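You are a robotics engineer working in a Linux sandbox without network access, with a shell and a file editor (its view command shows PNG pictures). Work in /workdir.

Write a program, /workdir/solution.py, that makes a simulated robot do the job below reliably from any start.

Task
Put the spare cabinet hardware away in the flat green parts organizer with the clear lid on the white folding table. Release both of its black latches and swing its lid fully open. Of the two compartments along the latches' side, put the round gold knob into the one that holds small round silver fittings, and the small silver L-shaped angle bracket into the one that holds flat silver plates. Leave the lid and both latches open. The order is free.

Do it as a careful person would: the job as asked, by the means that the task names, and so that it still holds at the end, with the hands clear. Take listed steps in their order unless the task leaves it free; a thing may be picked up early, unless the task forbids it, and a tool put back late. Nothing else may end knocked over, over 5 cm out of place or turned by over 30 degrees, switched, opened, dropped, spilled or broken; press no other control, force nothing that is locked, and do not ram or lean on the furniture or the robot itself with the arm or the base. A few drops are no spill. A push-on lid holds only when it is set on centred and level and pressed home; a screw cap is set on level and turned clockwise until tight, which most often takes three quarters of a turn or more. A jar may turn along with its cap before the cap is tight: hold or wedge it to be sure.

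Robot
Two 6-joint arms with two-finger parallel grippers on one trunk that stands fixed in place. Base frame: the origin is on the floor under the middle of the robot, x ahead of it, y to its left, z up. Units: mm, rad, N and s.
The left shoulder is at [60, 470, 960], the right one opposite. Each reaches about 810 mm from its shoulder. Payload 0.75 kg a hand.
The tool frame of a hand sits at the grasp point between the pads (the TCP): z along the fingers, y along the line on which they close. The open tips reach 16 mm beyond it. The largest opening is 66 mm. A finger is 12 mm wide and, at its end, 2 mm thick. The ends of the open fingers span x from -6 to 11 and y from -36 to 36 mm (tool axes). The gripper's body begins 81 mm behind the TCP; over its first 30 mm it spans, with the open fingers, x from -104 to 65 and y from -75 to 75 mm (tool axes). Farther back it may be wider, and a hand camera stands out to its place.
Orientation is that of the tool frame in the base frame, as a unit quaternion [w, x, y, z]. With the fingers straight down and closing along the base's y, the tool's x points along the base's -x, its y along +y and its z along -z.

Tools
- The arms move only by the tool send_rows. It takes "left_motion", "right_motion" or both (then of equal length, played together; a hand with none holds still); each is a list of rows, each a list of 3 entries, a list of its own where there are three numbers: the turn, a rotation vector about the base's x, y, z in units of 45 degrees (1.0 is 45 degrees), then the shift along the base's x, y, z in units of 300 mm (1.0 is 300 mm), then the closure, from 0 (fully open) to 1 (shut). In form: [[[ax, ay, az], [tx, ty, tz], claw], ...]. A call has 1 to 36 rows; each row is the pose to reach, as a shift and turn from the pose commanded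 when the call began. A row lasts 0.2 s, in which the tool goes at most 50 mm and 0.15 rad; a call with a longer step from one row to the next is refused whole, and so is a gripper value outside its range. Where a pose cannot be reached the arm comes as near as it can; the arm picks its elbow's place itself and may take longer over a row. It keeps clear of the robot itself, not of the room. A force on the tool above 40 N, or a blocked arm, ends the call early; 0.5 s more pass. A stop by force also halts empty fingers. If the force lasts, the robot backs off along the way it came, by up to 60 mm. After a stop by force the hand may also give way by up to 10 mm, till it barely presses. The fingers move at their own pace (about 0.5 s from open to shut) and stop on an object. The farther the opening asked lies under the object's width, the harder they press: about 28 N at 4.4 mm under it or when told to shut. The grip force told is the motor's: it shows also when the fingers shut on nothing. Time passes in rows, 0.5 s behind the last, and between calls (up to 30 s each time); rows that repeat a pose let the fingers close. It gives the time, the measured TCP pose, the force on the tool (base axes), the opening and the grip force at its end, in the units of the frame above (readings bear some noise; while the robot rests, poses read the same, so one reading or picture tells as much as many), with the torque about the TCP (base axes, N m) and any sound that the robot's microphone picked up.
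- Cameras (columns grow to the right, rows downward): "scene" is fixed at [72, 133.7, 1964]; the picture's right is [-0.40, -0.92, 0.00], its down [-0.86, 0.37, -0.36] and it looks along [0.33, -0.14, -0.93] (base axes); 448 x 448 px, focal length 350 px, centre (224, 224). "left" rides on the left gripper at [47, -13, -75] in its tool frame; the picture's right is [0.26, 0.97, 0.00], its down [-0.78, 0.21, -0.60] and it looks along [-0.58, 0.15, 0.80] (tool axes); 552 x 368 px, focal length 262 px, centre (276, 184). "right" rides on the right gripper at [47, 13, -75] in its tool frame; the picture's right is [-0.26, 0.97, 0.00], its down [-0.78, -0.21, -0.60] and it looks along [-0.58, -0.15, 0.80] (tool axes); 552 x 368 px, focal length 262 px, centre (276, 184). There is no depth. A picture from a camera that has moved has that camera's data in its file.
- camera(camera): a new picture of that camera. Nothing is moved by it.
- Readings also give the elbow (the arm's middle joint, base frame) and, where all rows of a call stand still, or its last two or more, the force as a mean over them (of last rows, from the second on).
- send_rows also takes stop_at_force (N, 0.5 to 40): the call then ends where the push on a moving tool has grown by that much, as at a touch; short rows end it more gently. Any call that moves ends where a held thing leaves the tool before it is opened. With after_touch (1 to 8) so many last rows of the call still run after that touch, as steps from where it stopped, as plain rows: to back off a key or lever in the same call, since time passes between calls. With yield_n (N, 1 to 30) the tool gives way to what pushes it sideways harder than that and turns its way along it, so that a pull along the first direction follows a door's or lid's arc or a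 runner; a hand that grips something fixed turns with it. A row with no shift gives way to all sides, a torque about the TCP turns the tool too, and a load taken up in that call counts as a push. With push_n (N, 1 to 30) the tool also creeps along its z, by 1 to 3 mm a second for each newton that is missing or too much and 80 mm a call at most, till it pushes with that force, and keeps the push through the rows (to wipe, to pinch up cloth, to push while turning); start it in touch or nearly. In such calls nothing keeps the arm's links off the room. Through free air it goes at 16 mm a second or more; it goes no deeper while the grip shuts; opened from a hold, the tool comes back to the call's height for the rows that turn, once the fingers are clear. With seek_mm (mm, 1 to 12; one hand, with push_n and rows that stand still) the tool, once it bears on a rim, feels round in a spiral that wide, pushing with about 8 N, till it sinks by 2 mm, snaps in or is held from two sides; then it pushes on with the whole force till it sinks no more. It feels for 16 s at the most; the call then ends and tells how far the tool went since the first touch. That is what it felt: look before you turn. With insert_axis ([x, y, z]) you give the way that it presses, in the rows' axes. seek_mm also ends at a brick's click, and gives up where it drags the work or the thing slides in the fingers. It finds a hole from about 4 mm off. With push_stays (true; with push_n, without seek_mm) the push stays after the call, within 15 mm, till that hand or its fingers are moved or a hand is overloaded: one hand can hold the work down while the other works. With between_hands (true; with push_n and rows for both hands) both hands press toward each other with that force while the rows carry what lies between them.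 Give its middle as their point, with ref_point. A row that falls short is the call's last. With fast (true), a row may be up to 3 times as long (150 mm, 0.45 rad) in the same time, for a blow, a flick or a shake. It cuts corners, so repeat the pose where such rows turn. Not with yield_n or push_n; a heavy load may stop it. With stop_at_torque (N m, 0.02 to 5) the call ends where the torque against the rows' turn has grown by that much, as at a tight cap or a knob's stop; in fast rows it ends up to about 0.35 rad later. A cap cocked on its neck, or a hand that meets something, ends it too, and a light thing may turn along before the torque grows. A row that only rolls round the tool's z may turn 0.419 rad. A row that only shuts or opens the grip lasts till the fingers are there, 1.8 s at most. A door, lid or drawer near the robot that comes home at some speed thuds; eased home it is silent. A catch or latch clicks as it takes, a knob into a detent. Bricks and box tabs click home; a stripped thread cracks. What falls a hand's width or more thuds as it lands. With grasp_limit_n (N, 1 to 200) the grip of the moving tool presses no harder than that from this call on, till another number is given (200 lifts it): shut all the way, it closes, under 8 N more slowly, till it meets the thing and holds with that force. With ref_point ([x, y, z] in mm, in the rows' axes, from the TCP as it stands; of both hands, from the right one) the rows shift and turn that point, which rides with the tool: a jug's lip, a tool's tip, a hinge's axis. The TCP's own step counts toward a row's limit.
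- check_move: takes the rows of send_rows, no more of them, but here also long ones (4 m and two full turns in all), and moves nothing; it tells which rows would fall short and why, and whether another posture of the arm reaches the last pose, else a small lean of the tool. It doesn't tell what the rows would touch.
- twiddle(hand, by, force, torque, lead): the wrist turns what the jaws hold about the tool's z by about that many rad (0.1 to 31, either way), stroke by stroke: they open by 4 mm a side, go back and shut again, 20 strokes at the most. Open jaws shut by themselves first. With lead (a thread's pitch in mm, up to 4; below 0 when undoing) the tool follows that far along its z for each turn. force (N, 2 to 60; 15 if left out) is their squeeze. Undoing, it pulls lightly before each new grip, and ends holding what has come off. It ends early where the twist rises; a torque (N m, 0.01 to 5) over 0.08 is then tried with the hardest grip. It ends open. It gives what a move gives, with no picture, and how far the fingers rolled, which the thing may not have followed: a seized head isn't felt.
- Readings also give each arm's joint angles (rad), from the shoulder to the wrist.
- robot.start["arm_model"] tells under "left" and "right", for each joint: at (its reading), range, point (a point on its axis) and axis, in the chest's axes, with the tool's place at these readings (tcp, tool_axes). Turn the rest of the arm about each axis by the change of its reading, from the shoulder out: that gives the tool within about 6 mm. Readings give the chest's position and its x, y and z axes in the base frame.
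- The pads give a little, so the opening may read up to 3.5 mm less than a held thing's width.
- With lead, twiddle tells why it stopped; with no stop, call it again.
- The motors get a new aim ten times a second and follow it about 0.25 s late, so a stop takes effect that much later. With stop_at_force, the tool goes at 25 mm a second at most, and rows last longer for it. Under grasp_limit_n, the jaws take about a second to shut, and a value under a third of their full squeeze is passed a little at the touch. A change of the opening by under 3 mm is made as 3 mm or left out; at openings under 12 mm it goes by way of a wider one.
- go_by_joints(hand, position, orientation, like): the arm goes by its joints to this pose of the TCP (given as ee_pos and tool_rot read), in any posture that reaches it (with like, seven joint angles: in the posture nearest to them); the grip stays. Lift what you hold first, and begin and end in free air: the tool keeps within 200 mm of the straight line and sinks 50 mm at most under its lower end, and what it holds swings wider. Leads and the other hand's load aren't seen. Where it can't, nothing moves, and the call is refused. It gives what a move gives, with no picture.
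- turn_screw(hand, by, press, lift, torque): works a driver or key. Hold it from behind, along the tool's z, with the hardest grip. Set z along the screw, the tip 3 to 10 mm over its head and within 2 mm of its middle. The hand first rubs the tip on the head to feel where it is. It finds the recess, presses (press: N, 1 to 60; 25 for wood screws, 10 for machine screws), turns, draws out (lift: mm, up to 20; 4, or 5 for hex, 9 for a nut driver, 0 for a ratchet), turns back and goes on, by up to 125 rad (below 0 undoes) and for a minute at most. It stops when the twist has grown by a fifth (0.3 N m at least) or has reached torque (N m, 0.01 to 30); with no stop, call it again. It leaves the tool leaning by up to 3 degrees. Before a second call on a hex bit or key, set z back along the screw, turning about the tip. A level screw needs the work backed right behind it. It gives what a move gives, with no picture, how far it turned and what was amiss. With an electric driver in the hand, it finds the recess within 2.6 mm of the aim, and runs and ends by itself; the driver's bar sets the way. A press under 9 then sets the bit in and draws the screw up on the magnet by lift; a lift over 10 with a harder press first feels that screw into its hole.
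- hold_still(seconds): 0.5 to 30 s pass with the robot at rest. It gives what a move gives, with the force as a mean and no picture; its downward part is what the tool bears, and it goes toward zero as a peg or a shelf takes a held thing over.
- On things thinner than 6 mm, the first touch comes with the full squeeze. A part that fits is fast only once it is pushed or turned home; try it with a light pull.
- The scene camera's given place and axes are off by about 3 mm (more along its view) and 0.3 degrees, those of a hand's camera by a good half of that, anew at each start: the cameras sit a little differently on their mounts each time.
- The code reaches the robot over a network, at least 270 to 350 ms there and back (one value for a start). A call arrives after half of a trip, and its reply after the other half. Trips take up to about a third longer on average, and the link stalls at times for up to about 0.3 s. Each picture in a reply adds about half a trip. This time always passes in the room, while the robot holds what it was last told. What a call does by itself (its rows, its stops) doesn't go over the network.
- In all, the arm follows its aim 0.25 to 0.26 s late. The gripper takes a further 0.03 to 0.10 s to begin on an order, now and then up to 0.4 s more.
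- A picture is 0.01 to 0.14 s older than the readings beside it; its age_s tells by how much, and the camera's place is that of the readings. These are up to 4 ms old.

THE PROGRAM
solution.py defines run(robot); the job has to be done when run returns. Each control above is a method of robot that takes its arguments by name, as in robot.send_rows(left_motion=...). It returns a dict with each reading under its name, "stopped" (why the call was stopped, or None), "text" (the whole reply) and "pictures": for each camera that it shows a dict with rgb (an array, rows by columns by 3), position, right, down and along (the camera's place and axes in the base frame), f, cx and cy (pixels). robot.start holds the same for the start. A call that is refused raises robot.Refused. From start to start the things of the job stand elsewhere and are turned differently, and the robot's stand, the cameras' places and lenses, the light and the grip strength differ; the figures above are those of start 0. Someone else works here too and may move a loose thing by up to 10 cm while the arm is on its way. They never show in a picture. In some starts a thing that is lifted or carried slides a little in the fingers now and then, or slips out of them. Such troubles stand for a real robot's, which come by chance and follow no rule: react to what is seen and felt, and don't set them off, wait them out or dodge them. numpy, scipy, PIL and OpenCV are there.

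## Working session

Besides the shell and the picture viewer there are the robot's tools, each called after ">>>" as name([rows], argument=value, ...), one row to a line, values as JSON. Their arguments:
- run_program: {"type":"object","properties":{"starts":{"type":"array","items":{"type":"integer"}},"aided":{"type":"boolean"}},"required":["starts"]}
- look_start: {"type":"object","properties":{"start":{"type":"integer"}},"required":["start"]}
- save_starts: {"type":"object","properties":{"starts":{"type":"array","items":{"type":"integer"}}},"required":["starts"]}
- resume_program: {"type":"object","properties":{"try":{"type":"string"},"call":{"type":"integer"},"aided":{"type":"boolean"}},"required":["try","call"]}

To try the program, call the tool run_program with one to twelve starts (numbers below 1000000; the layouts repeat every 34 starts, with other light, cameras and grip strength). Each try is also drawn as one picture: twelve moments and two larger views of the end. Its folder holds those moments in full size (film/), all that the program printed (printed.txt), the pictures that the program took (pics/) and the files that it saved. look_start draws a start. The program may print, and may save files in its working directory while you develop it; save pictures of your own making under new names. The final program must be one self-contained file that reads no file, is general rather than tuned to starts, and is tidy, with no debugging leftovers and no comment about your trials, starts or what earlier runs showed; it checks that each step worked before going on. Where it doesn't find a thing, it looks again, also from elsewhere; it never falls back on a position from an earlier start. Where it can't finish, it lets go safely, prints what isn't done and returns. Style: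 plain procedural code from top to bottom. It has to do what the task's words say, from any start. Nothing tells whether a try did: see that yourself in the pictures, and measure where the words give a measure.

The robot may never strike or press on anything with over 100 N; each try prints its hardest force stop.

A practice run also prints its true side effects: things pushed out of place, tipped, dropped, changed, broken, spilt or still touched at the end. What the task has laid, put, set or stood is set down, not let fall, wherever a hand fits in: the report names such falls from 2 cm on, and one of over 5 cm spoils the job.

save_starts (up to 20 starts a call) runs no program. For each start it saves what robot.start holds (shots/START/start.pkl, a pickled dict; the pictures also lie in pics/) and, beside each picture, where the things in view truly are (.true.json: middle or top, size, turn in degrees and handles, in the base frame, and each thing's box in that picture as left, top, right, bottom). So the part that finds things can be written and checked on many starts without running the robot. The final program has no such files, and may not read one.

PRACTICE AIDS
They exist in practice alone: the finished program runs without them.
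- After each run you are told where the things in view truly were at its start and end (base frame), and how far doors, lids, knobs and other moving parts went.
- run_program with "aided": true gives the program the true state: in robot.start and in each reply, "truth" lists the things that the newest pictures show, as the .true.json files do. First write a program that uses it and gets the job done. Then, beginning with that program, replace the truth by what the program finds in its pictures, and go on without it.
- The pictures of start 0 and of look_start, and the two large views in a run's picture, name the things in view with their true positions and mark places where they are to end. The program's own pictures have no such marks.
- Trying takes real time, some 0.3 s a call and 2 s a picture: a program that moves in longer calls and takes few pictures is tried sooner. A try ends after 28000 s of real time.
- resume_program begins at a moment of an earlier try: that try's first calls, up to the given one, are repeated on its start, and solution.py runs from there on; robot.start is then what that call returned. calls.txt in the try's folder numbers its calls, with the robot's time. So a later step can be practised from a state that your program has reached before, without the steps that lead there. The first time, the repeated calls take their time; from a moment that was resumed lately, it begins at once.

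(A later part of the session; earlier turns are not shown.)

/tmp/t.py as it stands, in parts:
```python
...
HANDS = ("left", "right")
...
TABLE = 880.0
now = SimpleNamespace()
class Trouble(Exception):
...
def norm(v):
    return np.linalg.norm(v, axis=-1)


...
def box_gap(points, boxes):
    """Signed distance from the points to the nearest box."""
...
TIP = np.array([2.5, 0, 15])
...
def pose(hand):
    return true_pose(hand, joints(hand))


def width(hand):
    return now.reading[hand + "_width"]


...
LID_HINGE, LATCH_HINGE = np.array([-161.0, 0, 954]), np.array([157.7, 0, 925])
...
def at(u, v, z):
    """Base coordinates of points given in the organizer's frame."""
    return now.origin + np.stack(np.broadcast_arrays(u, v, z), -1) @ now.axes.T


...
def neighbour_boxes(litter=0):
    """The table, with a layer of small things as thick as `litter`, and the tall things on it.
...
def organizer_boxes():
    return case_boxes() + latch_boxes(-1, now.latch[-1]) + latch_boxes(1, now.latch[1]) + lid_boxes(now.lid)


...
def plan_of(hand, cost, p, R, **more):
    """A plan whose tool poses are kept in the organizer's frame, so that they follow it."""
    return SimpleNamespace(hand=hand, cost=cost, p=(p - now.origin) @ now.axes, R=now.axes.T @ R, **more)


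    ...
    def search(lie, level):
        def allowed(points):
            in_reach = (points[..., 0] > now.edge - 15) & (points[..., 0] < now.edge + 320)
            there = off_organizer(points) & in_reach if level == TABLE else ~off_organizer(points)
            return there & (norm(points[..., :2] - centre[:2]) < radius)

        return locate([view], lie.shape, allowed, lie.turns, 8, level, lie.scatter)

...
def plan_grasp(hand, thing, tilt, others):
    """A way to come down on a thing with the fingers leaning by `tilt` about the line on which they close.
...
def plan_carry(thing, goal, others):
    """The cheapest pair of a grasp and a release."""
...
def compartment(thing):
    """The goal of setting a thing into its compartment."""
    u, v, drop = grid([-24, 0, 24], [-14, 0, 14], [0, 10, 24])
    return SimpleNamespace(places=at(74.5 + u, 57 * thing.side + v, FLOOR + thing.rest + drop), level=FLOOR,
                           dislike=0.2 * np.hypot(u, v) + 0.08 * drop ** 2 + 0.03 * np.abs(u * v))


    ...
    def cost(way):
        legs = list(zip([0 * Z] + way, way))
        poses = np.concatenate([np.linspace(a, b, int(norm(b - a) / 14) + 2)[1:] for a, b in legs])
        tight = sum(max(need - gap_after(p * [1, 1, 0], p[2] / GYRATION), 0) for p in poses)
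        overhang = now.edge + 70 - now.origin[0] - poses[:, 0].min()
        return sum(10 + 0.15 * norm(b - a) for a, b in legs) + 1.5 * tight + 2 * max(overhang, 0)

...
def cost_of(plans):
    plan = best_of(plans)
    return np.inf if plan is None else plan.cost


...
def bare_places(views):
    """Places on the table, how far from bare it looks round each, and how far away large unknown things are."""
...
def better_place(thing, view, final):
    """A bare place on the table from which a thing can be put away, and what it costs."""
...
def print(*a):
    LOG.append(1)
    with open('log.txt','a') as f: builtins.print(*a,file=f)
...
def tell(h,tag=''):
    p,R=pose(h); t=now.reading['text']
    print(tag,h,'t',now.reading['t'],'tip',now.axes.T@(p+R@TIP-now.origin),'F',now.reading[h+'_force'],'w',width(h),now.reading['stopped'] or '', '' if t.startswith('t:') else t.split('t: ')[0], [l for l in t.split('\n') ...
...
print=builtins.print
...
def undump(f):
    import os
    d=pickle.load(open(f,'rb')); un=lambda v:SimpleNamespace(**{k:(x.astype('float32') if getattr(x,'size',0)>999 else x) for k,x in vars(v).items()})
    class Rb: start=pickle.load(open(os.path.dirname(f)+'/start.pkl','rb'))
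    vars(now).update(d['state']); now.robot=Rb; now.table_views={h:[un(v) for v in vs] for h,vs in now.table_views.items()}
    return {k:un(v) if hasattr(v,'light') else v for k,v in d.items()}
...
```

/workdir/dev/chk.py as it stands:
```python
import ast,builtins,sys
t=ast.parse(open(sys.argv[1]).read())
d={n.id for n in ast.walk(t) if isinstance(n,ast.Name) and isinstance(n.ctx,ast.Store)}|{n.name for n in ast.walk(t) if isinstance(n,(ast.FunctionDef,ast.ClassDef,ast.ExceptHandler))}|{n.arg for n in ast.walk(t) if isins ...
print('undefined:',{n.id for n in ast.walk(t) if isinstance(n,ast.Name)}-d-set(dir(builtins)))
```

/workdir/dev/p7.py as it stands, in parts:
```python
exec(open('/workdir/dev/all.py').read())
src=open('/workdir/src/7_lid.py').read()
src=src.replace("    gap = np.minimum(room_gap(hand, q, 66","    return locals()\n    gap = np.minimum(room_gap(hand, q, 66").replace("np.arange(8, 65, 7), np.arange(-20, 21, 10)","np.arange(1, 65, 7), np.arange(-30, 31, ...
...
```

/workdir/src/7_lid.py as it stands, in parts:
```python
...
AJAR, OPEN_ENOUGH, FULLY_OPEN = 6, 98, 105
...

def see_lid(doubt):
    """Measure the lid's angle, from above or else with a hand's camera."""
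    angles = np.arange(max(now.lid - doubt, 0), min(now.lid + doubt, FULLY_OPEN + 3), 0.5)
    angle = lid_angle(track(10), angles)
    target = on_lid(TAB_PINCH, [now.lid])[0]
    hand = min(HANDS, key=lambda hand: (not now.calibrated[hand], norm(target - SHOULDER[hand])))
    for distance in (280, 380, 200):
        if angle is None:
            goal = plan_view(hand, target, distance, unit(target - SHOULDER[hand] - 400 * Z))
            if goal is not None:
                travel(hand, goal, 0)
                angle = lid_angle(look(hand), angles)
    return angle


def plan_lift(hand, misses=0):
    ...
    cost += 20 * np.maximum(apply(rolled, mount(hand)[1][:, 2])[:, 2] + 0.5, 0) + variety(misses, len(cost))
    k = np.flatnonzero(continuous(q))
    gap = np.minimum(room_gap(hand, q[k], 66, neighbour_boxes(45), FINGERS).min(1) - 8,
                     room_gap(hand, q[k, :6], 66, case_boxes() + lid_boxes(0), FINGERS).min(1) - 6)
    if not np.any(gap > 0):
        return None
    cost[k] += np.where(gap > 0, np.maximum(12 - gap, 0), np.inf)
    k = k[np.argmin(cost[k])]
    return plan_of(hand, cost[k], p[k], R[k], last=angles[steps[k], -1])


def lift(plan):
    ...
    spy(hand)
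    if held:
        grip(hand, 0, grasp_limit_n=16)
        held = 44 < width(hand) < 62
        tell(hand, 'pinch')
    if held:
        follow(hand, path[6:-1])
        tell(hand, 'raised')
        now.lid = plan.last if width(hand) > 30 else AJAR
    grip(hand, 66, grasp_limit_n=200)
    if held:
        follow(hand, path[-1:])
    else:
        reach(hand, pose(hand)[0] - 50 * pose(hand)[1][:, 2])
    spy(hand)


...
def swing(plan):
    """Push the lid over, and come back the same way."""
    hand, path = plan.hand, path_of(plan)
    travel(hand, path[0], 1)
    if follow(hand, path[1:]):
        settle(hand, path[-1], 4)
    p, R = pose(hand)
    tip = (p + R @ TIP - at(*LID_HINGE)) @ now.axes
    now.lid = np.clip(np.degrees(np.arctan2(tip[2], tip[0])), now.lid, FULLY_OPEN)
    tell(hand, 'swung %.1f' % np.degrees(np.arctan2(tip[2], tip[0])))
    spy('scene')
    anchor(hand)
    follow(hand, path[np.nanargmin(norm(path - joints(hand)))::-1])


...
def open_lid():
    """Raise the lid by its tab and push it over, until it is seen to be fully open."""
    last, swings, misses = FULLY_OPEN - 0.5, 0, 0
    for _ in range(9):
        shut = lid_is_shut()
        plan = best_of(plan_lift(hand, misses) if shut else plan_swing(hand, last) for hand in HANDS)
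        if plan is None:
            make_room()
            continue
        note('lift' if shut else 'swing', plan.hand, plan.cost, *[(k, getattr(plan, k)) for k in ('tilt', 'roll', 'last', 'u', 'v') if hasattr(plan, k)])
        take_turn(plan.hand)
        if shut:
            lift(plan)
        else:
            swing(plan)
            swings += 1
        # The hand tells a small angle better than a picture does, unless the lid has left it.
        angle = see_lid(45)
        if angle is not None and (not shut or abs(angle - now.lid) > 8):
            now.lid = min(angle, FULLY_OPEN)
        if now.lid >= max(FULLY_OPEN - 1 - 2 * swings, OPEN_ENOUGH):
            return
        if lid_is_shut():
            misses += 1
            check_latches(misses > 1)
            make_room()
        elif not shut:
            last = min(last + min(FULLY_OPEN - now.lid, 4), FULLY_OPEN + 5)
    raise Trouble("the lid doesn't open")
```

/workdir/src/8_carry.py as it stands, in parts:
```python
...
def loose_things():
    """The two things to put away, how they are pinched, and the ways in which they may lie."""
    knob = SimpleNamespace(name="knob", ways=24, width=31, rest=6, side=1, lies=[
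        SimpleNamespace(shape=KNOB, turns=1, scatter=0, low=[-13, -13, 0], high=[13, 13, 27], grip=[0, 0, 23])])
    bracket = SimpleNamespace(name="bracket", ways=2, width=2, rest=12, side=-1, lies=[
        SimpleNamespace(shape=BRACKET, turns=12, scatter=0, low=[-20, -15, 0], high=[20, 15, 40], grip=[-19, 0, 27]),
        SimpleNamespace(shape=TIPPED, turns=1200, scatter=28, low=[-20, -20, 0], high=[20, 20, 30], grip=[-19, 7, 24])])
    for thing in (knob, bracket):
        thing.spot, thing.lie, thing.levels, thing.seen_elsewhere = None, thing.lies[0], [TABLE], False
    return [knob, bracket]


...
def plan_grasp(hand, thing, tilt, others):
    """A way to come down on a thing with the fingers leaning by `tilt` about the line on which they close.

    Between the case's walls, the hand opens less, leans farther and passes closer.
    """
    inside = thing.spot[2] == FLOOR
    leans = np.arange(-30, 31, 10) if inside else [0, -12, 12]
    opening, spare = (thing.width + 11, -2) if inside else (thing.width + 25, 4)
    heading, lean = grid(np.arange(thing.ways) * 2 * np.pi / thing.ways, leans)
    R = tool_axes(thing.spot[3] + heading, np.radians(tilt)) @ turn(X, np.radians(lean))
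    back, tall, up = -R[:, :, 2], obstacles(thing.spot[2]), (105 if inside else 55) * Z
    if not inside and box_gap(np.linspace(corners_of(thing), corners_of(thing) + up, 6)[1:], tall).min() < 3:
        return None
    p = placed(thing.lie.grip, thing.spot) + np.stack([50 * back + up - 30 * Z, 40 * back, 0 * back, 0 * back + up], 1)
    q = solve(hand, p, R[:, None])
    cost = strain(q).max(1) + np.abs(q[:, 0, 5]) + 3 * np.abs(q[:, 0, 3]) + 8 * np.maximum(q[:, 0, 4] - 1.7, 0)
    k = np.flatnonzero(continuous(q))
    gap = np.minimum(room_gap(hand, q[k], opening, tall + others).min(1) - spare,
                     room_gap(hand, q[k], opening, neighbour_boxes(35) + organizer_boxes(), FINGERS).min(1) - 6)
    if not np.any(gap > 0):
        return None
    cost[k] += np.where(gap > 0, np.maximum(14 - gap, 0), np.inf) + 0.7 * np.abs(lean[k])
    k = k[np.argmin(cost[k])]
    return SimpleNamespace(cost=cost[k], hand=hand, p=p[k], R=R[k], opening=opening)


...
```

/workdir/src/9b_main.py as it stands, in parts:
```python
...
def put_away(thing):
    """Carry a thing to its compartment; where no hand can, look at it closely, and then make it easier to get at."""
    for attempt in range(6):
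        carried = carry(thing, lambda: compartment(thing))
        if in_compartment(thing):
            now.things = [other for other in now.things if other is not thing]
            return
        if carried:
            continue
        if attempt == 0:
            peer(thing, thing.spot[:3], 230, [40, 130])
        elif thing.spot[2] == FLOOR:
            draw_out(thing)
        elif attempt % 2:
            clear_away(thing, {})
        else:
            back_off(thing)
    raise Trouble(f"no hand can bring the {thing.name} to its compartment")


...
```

```bash
cd /workdir; export OMP_NUM_THREADS=1; python - <<'EOF'
def sub(f,a,b,n=1):
    s=open(f).read(); assert s.count(a)==n,(f,a,s.count(a)); open(f,'w').write(s.replace(a,b))
sub('src/7_lid.py','now.lid = plan.last if width(hand) > 30 else AJAR','now.lid = tip_angle(hand) if width(hand) > 30 else AJAR')
sub('src/7_lid.py','''    return plan_of(hand, cost[k], p[k], R[k], last=angles[steps[k], -1])''','''    return plan_of(hand, cost[k], p[k], R[k])''')
sub('src/7_lid.py','''    p, R = pose(hand)
    tip = (p + R @ TIP - at(*LID_HINGE)) @ now.axes
    now.lid = np.clip(np.degrees(np.arctan2(tip[2], tip[0])), now.lid, FULLY_OPEN)
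    tell(hand, 'swung %.1f' % np.degrees(np.arctan2(tip[2], tip[0])))
''','''    now.lid = np.clip(tip_angle(hand), now.lid, FULLY_OPEN)
    tell(hand, 'swung %.1f' % tip_angle(hand))
''')
sub('src/7_lid.py','''def see_lid(doubt):''','''def tip_angle(hand):
    """The angle of a lid that rests on a hand's fingertips."""
    p, R = pose(hand)
    tip = (p + R @ TIP - at(*LID_HINGE)) @ now.axes
    return np.degrees(np.arctan2(tip[2], tip[0]))


def see_lid(doubt):''')
sub('src/7_lid.py','''plan.cost, *[(k, getattr(plan, k)) for k in ('tilt', 'roll', 'last', 'u', 'v') if hasattr(plan, k)])''','plan.cost)')
EOF
cat > dev/w6.py <<'EOF'
import glob,re,sys
part=int(sys.argv[1]); rng=np.random.default_rng(part)
def note(*a): pass
def table_views(hand): return now.table_views.get(hand,[])
fs=sorted(glob.glob('/workdir/runs/04[38]*/place*.pkl')+glob.glob('/workdir/runs/052*/place*.pkl'))
t0=time.time()
for f in fs[part::2]:
    if time.time()-t0>520: break
    d=undump(f); n=int(f[-7:-4]); L=open(f[:-12]+'log.txt').read().split('\n')
    m=re.search(r'better place (\w+) [\d.]+ \[(.*)\]',' '.join(L[n:n+1]))
    if not m: continue
    place=np.array(m.group(2).split(),float); thing=d['thing']; thing.lie=thing.lies[0]
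    places,marked,apart=bare_places([d['view']]+[v for vs in now.table_views.values() for v in vs])
    ok=places[(marked<0.45)&(norm(places-place)<100)&(norm(places-place)>40)]
    old=dict(origin=now.origin,axes=now.axes)
    vars(now).update(d['final']); now.things=[thing]; out=[]
    ok=ok[box_gap(ok+20*Z,organizer_boxes()+neighbour_boxes()[1:])>22]
    for p in ok[rng.permutation(len(ok))[:5]]:
        thing.spot=np.append(p,rng.uniform(0,6.28))
        if plan_carry(thing,compartment(thing),[]): out.append('ok'); continue
        g=cost_of(plan_grasp(h,thing,t,[]) for h in HANDS for t in range(-48,49,8))
        v,pl=better_place(thing,d['view'],{})
        out.append('RELOC%.0f'%v if v<200 else 'NONE(g=%.0f,%s,gap %.0f/%.0f)'%(g,p[:2],box_gap(p+20*Z,organizer_boxes()),box_gap(p+20*Z,neighbour_boxes()[1:])))
    print(f[14:],thing.name,place[:2],*out,flush=True)
EOF
cat src/[0-9]*.py src/x_aid.py src/x_off.py dev/w6.py > /tmp/t.py; (python /tmp/t.py 0 > /tmp/o0 2>&1 & python /tmp/t.py 1 > /tmp/o1 2>&1; wait); cat /tmp/o0 /tmp/o1 | sort | cut -c1-220
```

```text
043_start28/place012.pkl knob [636. 555.] ok ok ok ok ok
043_start28/place025.pkl bracket [666. 660.] ok ok ok NONE(g=inf,[696. 720.],gap 433/33) ok
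043_start28/place044.pkl bracket [666. 660.] NONE(g=inf,[681. 735.],gap 439/48) ok NONE(g=inf,[696. 630.],gap 358/33) ok ok
043_start30/place013.pkl bracket [483. 285.] ok ok ok ok NONE(g=inf,[513. 210.],gap 40/201)
043_start31/place013.pkl bracket [449. 255.] ok ok ok ok ok
043_start31/place085.pkl knob [614. 510.] ok ok ok ok ok
043_start31/place096.pkl knob [614. 465.] ok ok ok ok ok
043_start32/place073.pkl bracket [557. 495.] ok ok ok ok ok
043_start32/place091.pkl bracket [557. 495.] ok NONE(g=inf,[602. 435.],gap 264/55) ok ok ok
043_start37/place096.pkl knob [406.  45.] ok ok ok ok ok
043_start37/place109.pkl bracket [ 631. -255.] ok ok NONE(g=inf,[ 646. -345.],gap 84/191) ok NONE(g=inf,[ 586. -300.],gap 26/187)
043_start37/place120.pkl bracket [ 661. -255.] NONE(g=inf,[ 646. -315.],gap 86/211) NONE(g=inf,[ 736. -240.],gap 179/328) NONE(g=inf,[ 691. -330.],gap 130/236) NONE(g=inf,[ 676. -330.],gap 115/224) ok
043_start37/place134.pkl bracket [ 661. -255.] NONE(g=inf,[ 721. -210.],gap 166/339) NONE(g=inf,[ 736. -255.],gap 178/318) NONE(g=inf,[ 616. -240.],gap 59/254) NONE(g=inf,[ 736. -315.],gap 175/282) NONE(g=inf,[ 706. -300
043_start37/place139.pkl bracket [ 661. -285.] ok NONE(g=inf,[ 661. -210.],gap 106/302) ok NONE(g=inf,[ 721. -315.],gap 160/269) NONE(g=inf,[ 721. -360.],gap 158/247)
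043_start47/place020.pkl knob [337. 105.] ok RELOC32 RELOC33 ok ok
043_start60/place013.pkl knob [462. 525.] ok ok ok ok ok
043_start60/place025.pkl bracket [522. 510.] ok ok ok ok ok
043_start82/place015.pkl knob [529. 450.] ok ok ok ok ok
043_start82/place027.pkl bracket [379. 210.] ok ok ok ok NONE(g=inf,[349. 180.],gap 40/176)
048_start37/place096.pkl bracket [376.  60.] ok ok ok ok ok
048_start37/place107.pkl bracket [376.  60.] RELOC25 RELOC22 ok RELOC25 ok
048_start37/place121.pkl bracket [361.  30.] RELOC35 ok RELOC35 RELOC35 RELOC35
048_start39/place013.pkl knob [508. 345.] ok ok ok ok ok
048_start58/place012.pkl knob [ 389. -315.] ok ok ok ok ok
048_start58/place034.pkl knob [ 494. -405.] ok ok ok ok ok
048_start58/place046.pkl bracket [584. 540.] NONE(g=inf,[629. 555.],gap 383/47) ok ok ok ok
048_start60/place013.pkl knob [462. 525.] ok ok ok ok ok
048_start60/place025.pkl bracket [417. 300.] ok NONE(g=inf,[417. 240.],gap 27/225) NONE(g=inf,[477. 240.],gap 32/242) ok NONE(g=inf,[462. 240.],gap 31/237)
048_start60/place036.pkl bracket [522. 570.] ok ok ok ok ok
052_start1023/place022.pkl bracket [353.  60.] NONE(g=inf,[368. -30.],gap 32/228) NONE(g=inf,[338.  15.],gap 45/185) NONE(g=inf,[353.  15.],gap 45/184) ok ok
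052_start1036/place013.pkl bracket [526. 240.] ok ok ok NONE(g=inf,[511. 180.],gap 45/154) NONE(g=inf,[511. 150.],gap 40/183)
052_start1036/place086.pkl knob [541. 465.] ok ok ok ok ok
052_start1036/place097.pkl knob [541. 465.] ok ok ok ok ok
052_start1046/place013.pkl knob [477. 525.] ok ok ok ok ok
052_start1046/place025.pkl bracket [522. 585.] ok ok ok ok ok
052_start1091/place013.pkl bracket [343.  60.] ok NONE(g=inf,[358. -30.],gap 35/214) RELOC18 NONE(g=inf,[358.   0.],gap 40/184) RELOC19
```

```bash
cd /workdir; export OMP_NUM_THREADS=1; python - <<'EOF'
def sub(f,a,b,n=1):
    s=open(f).read(); assert s.count(a)==n,(f,a,s.count(a)); open(f,'w').write(s.replace(a,b))
sub('src/8_carry.py','''    Between the case's walls, the hand opens less, leans farther and passes closer.
''','''    Between the case's walls, or where the thing is cornered, the hand opens less, leans farther and passes closer.
''')
sub('src/8_carry.py','''    leans = np.arange(-30, 31, 10) if inside else [0, -12, 12]
    opening, spare = (thing.width + 11, -2) if inside else (thing.width + 25, 4)
''','''    leans = np.arange(-30, 31, 10) if inside or thing.cornered else [0, -12, 12]
    opening, spare = (thing.width + 11, -2) if inside or thing.cornered else (thing.width + 25, 4)
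''')
sub('src/8_carry.py','''        thing.spot, thing.lie, thing.levels, thing.seen_elsewhere = None, thing.lies[0], [TABLE], False
''','''        thing.spot, thing.lie, thing.levels = None, thing.lies[0], [TABLE]
        thing.seen_elsewhere = thing.cornered = False
''')
sub('src/9b_main.py','''    for attempt in range(6):
''','''    for attempt in range(7):
        thing.cornered = attempt > 2
''')
s=open('dev/w6.py').read()
s=s.replace("        if plan_carry(thing,compartment(thing),[]): out.append('ok'); continue\n","        thing.cornered=False\n        if np.isfinite(cost_of(plan_grasp(h,thing,t,[]) for h in HANDS for t in range(-48,49,8))): continue\n        thing.cornered=True\n        if plan_carry(thing,compartment(thing),[]): out.append('ok'); continue\n").replace("    print(f[14:]","    if out: print(f[14:]")
open('dev/w6.py','w').write(s)
EOF
cat src/[0-9]*.py src/x_aid.py src/x_off.py dev/w6.py > /tmp/t.py; (python /tmp/t.py 0 > /tmp/o0 2>&1 & python /tmp/t.py 1 > /tmp/o1 2>&1; wait); cat /tmp/o0 /tmp/o1 | sort | cut -c1-220
```

```text
043_start28/place025.pkl bracket [666. 660.] ok
043_start28/place044.pkl bracket [666. 660.] NONE(g=inf,[681. 735.],gap 439/48) ok
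043_start30/place013.pkl bracket [483. 285.] NONE(g=inf,[513. 210.],gap 40/201)
043_start32/place091.pkl bracket [557. 495.] ok
043_start37/place109.pkl bracket [ 631. -255.] NONE(g=inf,[ 646. -345.],gap 84/191) NONE(g=inf,[ 586. -300.],gap 26/187)
043_start37/place120.pkl bracket [ 661. -255.] NONE(g=inf,[ 646. -315.],gap 86/211) NONE(g=inf,[ 736. -240.],gap 179/328) NONE(g=inf,[ 691. -330.],gap 130/236) NONE(g=inf,[ 676. -330.],gap 115/224)
043_start37/place134.pkl bracket [ 661. -255.] ok NONE(g=inf,[ 736. -255.],gap 178/318) NONE(g=inf,[ 616. -240.],gap 59/254) NONE(g=inf,[ 736. -315.],gap 175/282) NONE(g=inf,[ 706. -300.],gap 146/266)
043_start37/place139.pkl bracket [ 661. -285.] ok NONE(g=inf,[ 721. -315.],gap 160/269) NONE(g=inf,[ 721. -360.],gap 158/247)
043_start82/place027.pkl bracket [379. 210.] NONE(g=inf,[349. 180.],gap 40/176)
048_start58/place046.pkl bracket [584. 540.] ok
048_start60/place025.pkl bracket [417. 300.] NONE(g=inf,[417. 240.],gap 27/225) NONE(g=inf,[477. 240.],gap 32/242) NONE(g=inf,[462. 240.],gap 31/237)
052_start1023/place022.pkl bracket [353.  60.] NONE(g=inf,[368. -30.],gap 32/228) NONE(g=inf,[338.  15.],gap 45/185) NONE(g=inf,[353.  15.],gap 45/184)
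052_start1036/place013.pkl bracket [526. 240.] NONE(g=inf,[511. 180.],gap 45/154) NONE(g=inf,[511. 150.],gap 40/183)
052_start1091/place013.pkl bracket [343.  60.] NONE(g=inf,[358. -30.],gap 35/214) NONE(g=inf,[358.   0.],gap 40/184)
```

```bash
cd /workdir && ./mkfinal && python dev/chk.py solution.py; wc solution.py; awk 'length>120' solution.py | wc -l; ls src dev | head -100
```

```text
2121 lines; longest 120
undefined: set()
 2121 12449 94818 solution.py
0
dev:
8_carry_draft.py
a.txt
a0.txt
a1.txt
all.py
ba1.py
base.py
chk.py
e12.py
e13.py
e14.py
e15.py
e16.py
e17.py
e18.py
e21.py
e22.py
e23.py
e24.py
e25.py
e26.py
e27.py
e28.py
e29.py
final_a.py
fits.pkl
kin.py
lg.sh
lg2.sh
m.png
m2.png
mont.py
mot.py
old_lift.py
p1.py
p10.py
p11.py
p12.py
p13.py
p14.py
p15.py
p16.py
p17.py
p18.py
p2.py
p3.py
p4.py
p5.py
p6.py
p7.py
p8.py
p9.py
pm.py
ps0.pkl
ps1.pkl
ps11.pkl
ps13.pkl
ps15.pkl
ps16.pkl
ps17.pkl
ps2.pkl
ps21.pkl
ps22.pkl
ps24.pkl
ps25.pkl
ps26.pkl
ps27.pkl
ps28.pkl
ps3.pkl
ps31.pkl
ps4.pkl
ps5.pkl
ps7.pkl
ps8.pkl
ps9.pkl
r1.py
sheet.py
sheet0.png
sheet1.png
sheet2.png
src_031
src_048
t1.py
t2.py
t3.py
t4.py
t5.py
t6.py
tab.py
v1.py
v10.py
v11.py
v12.py
v13.py
v14.py
v15.py
v16.py
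v17.py
v18.py
```

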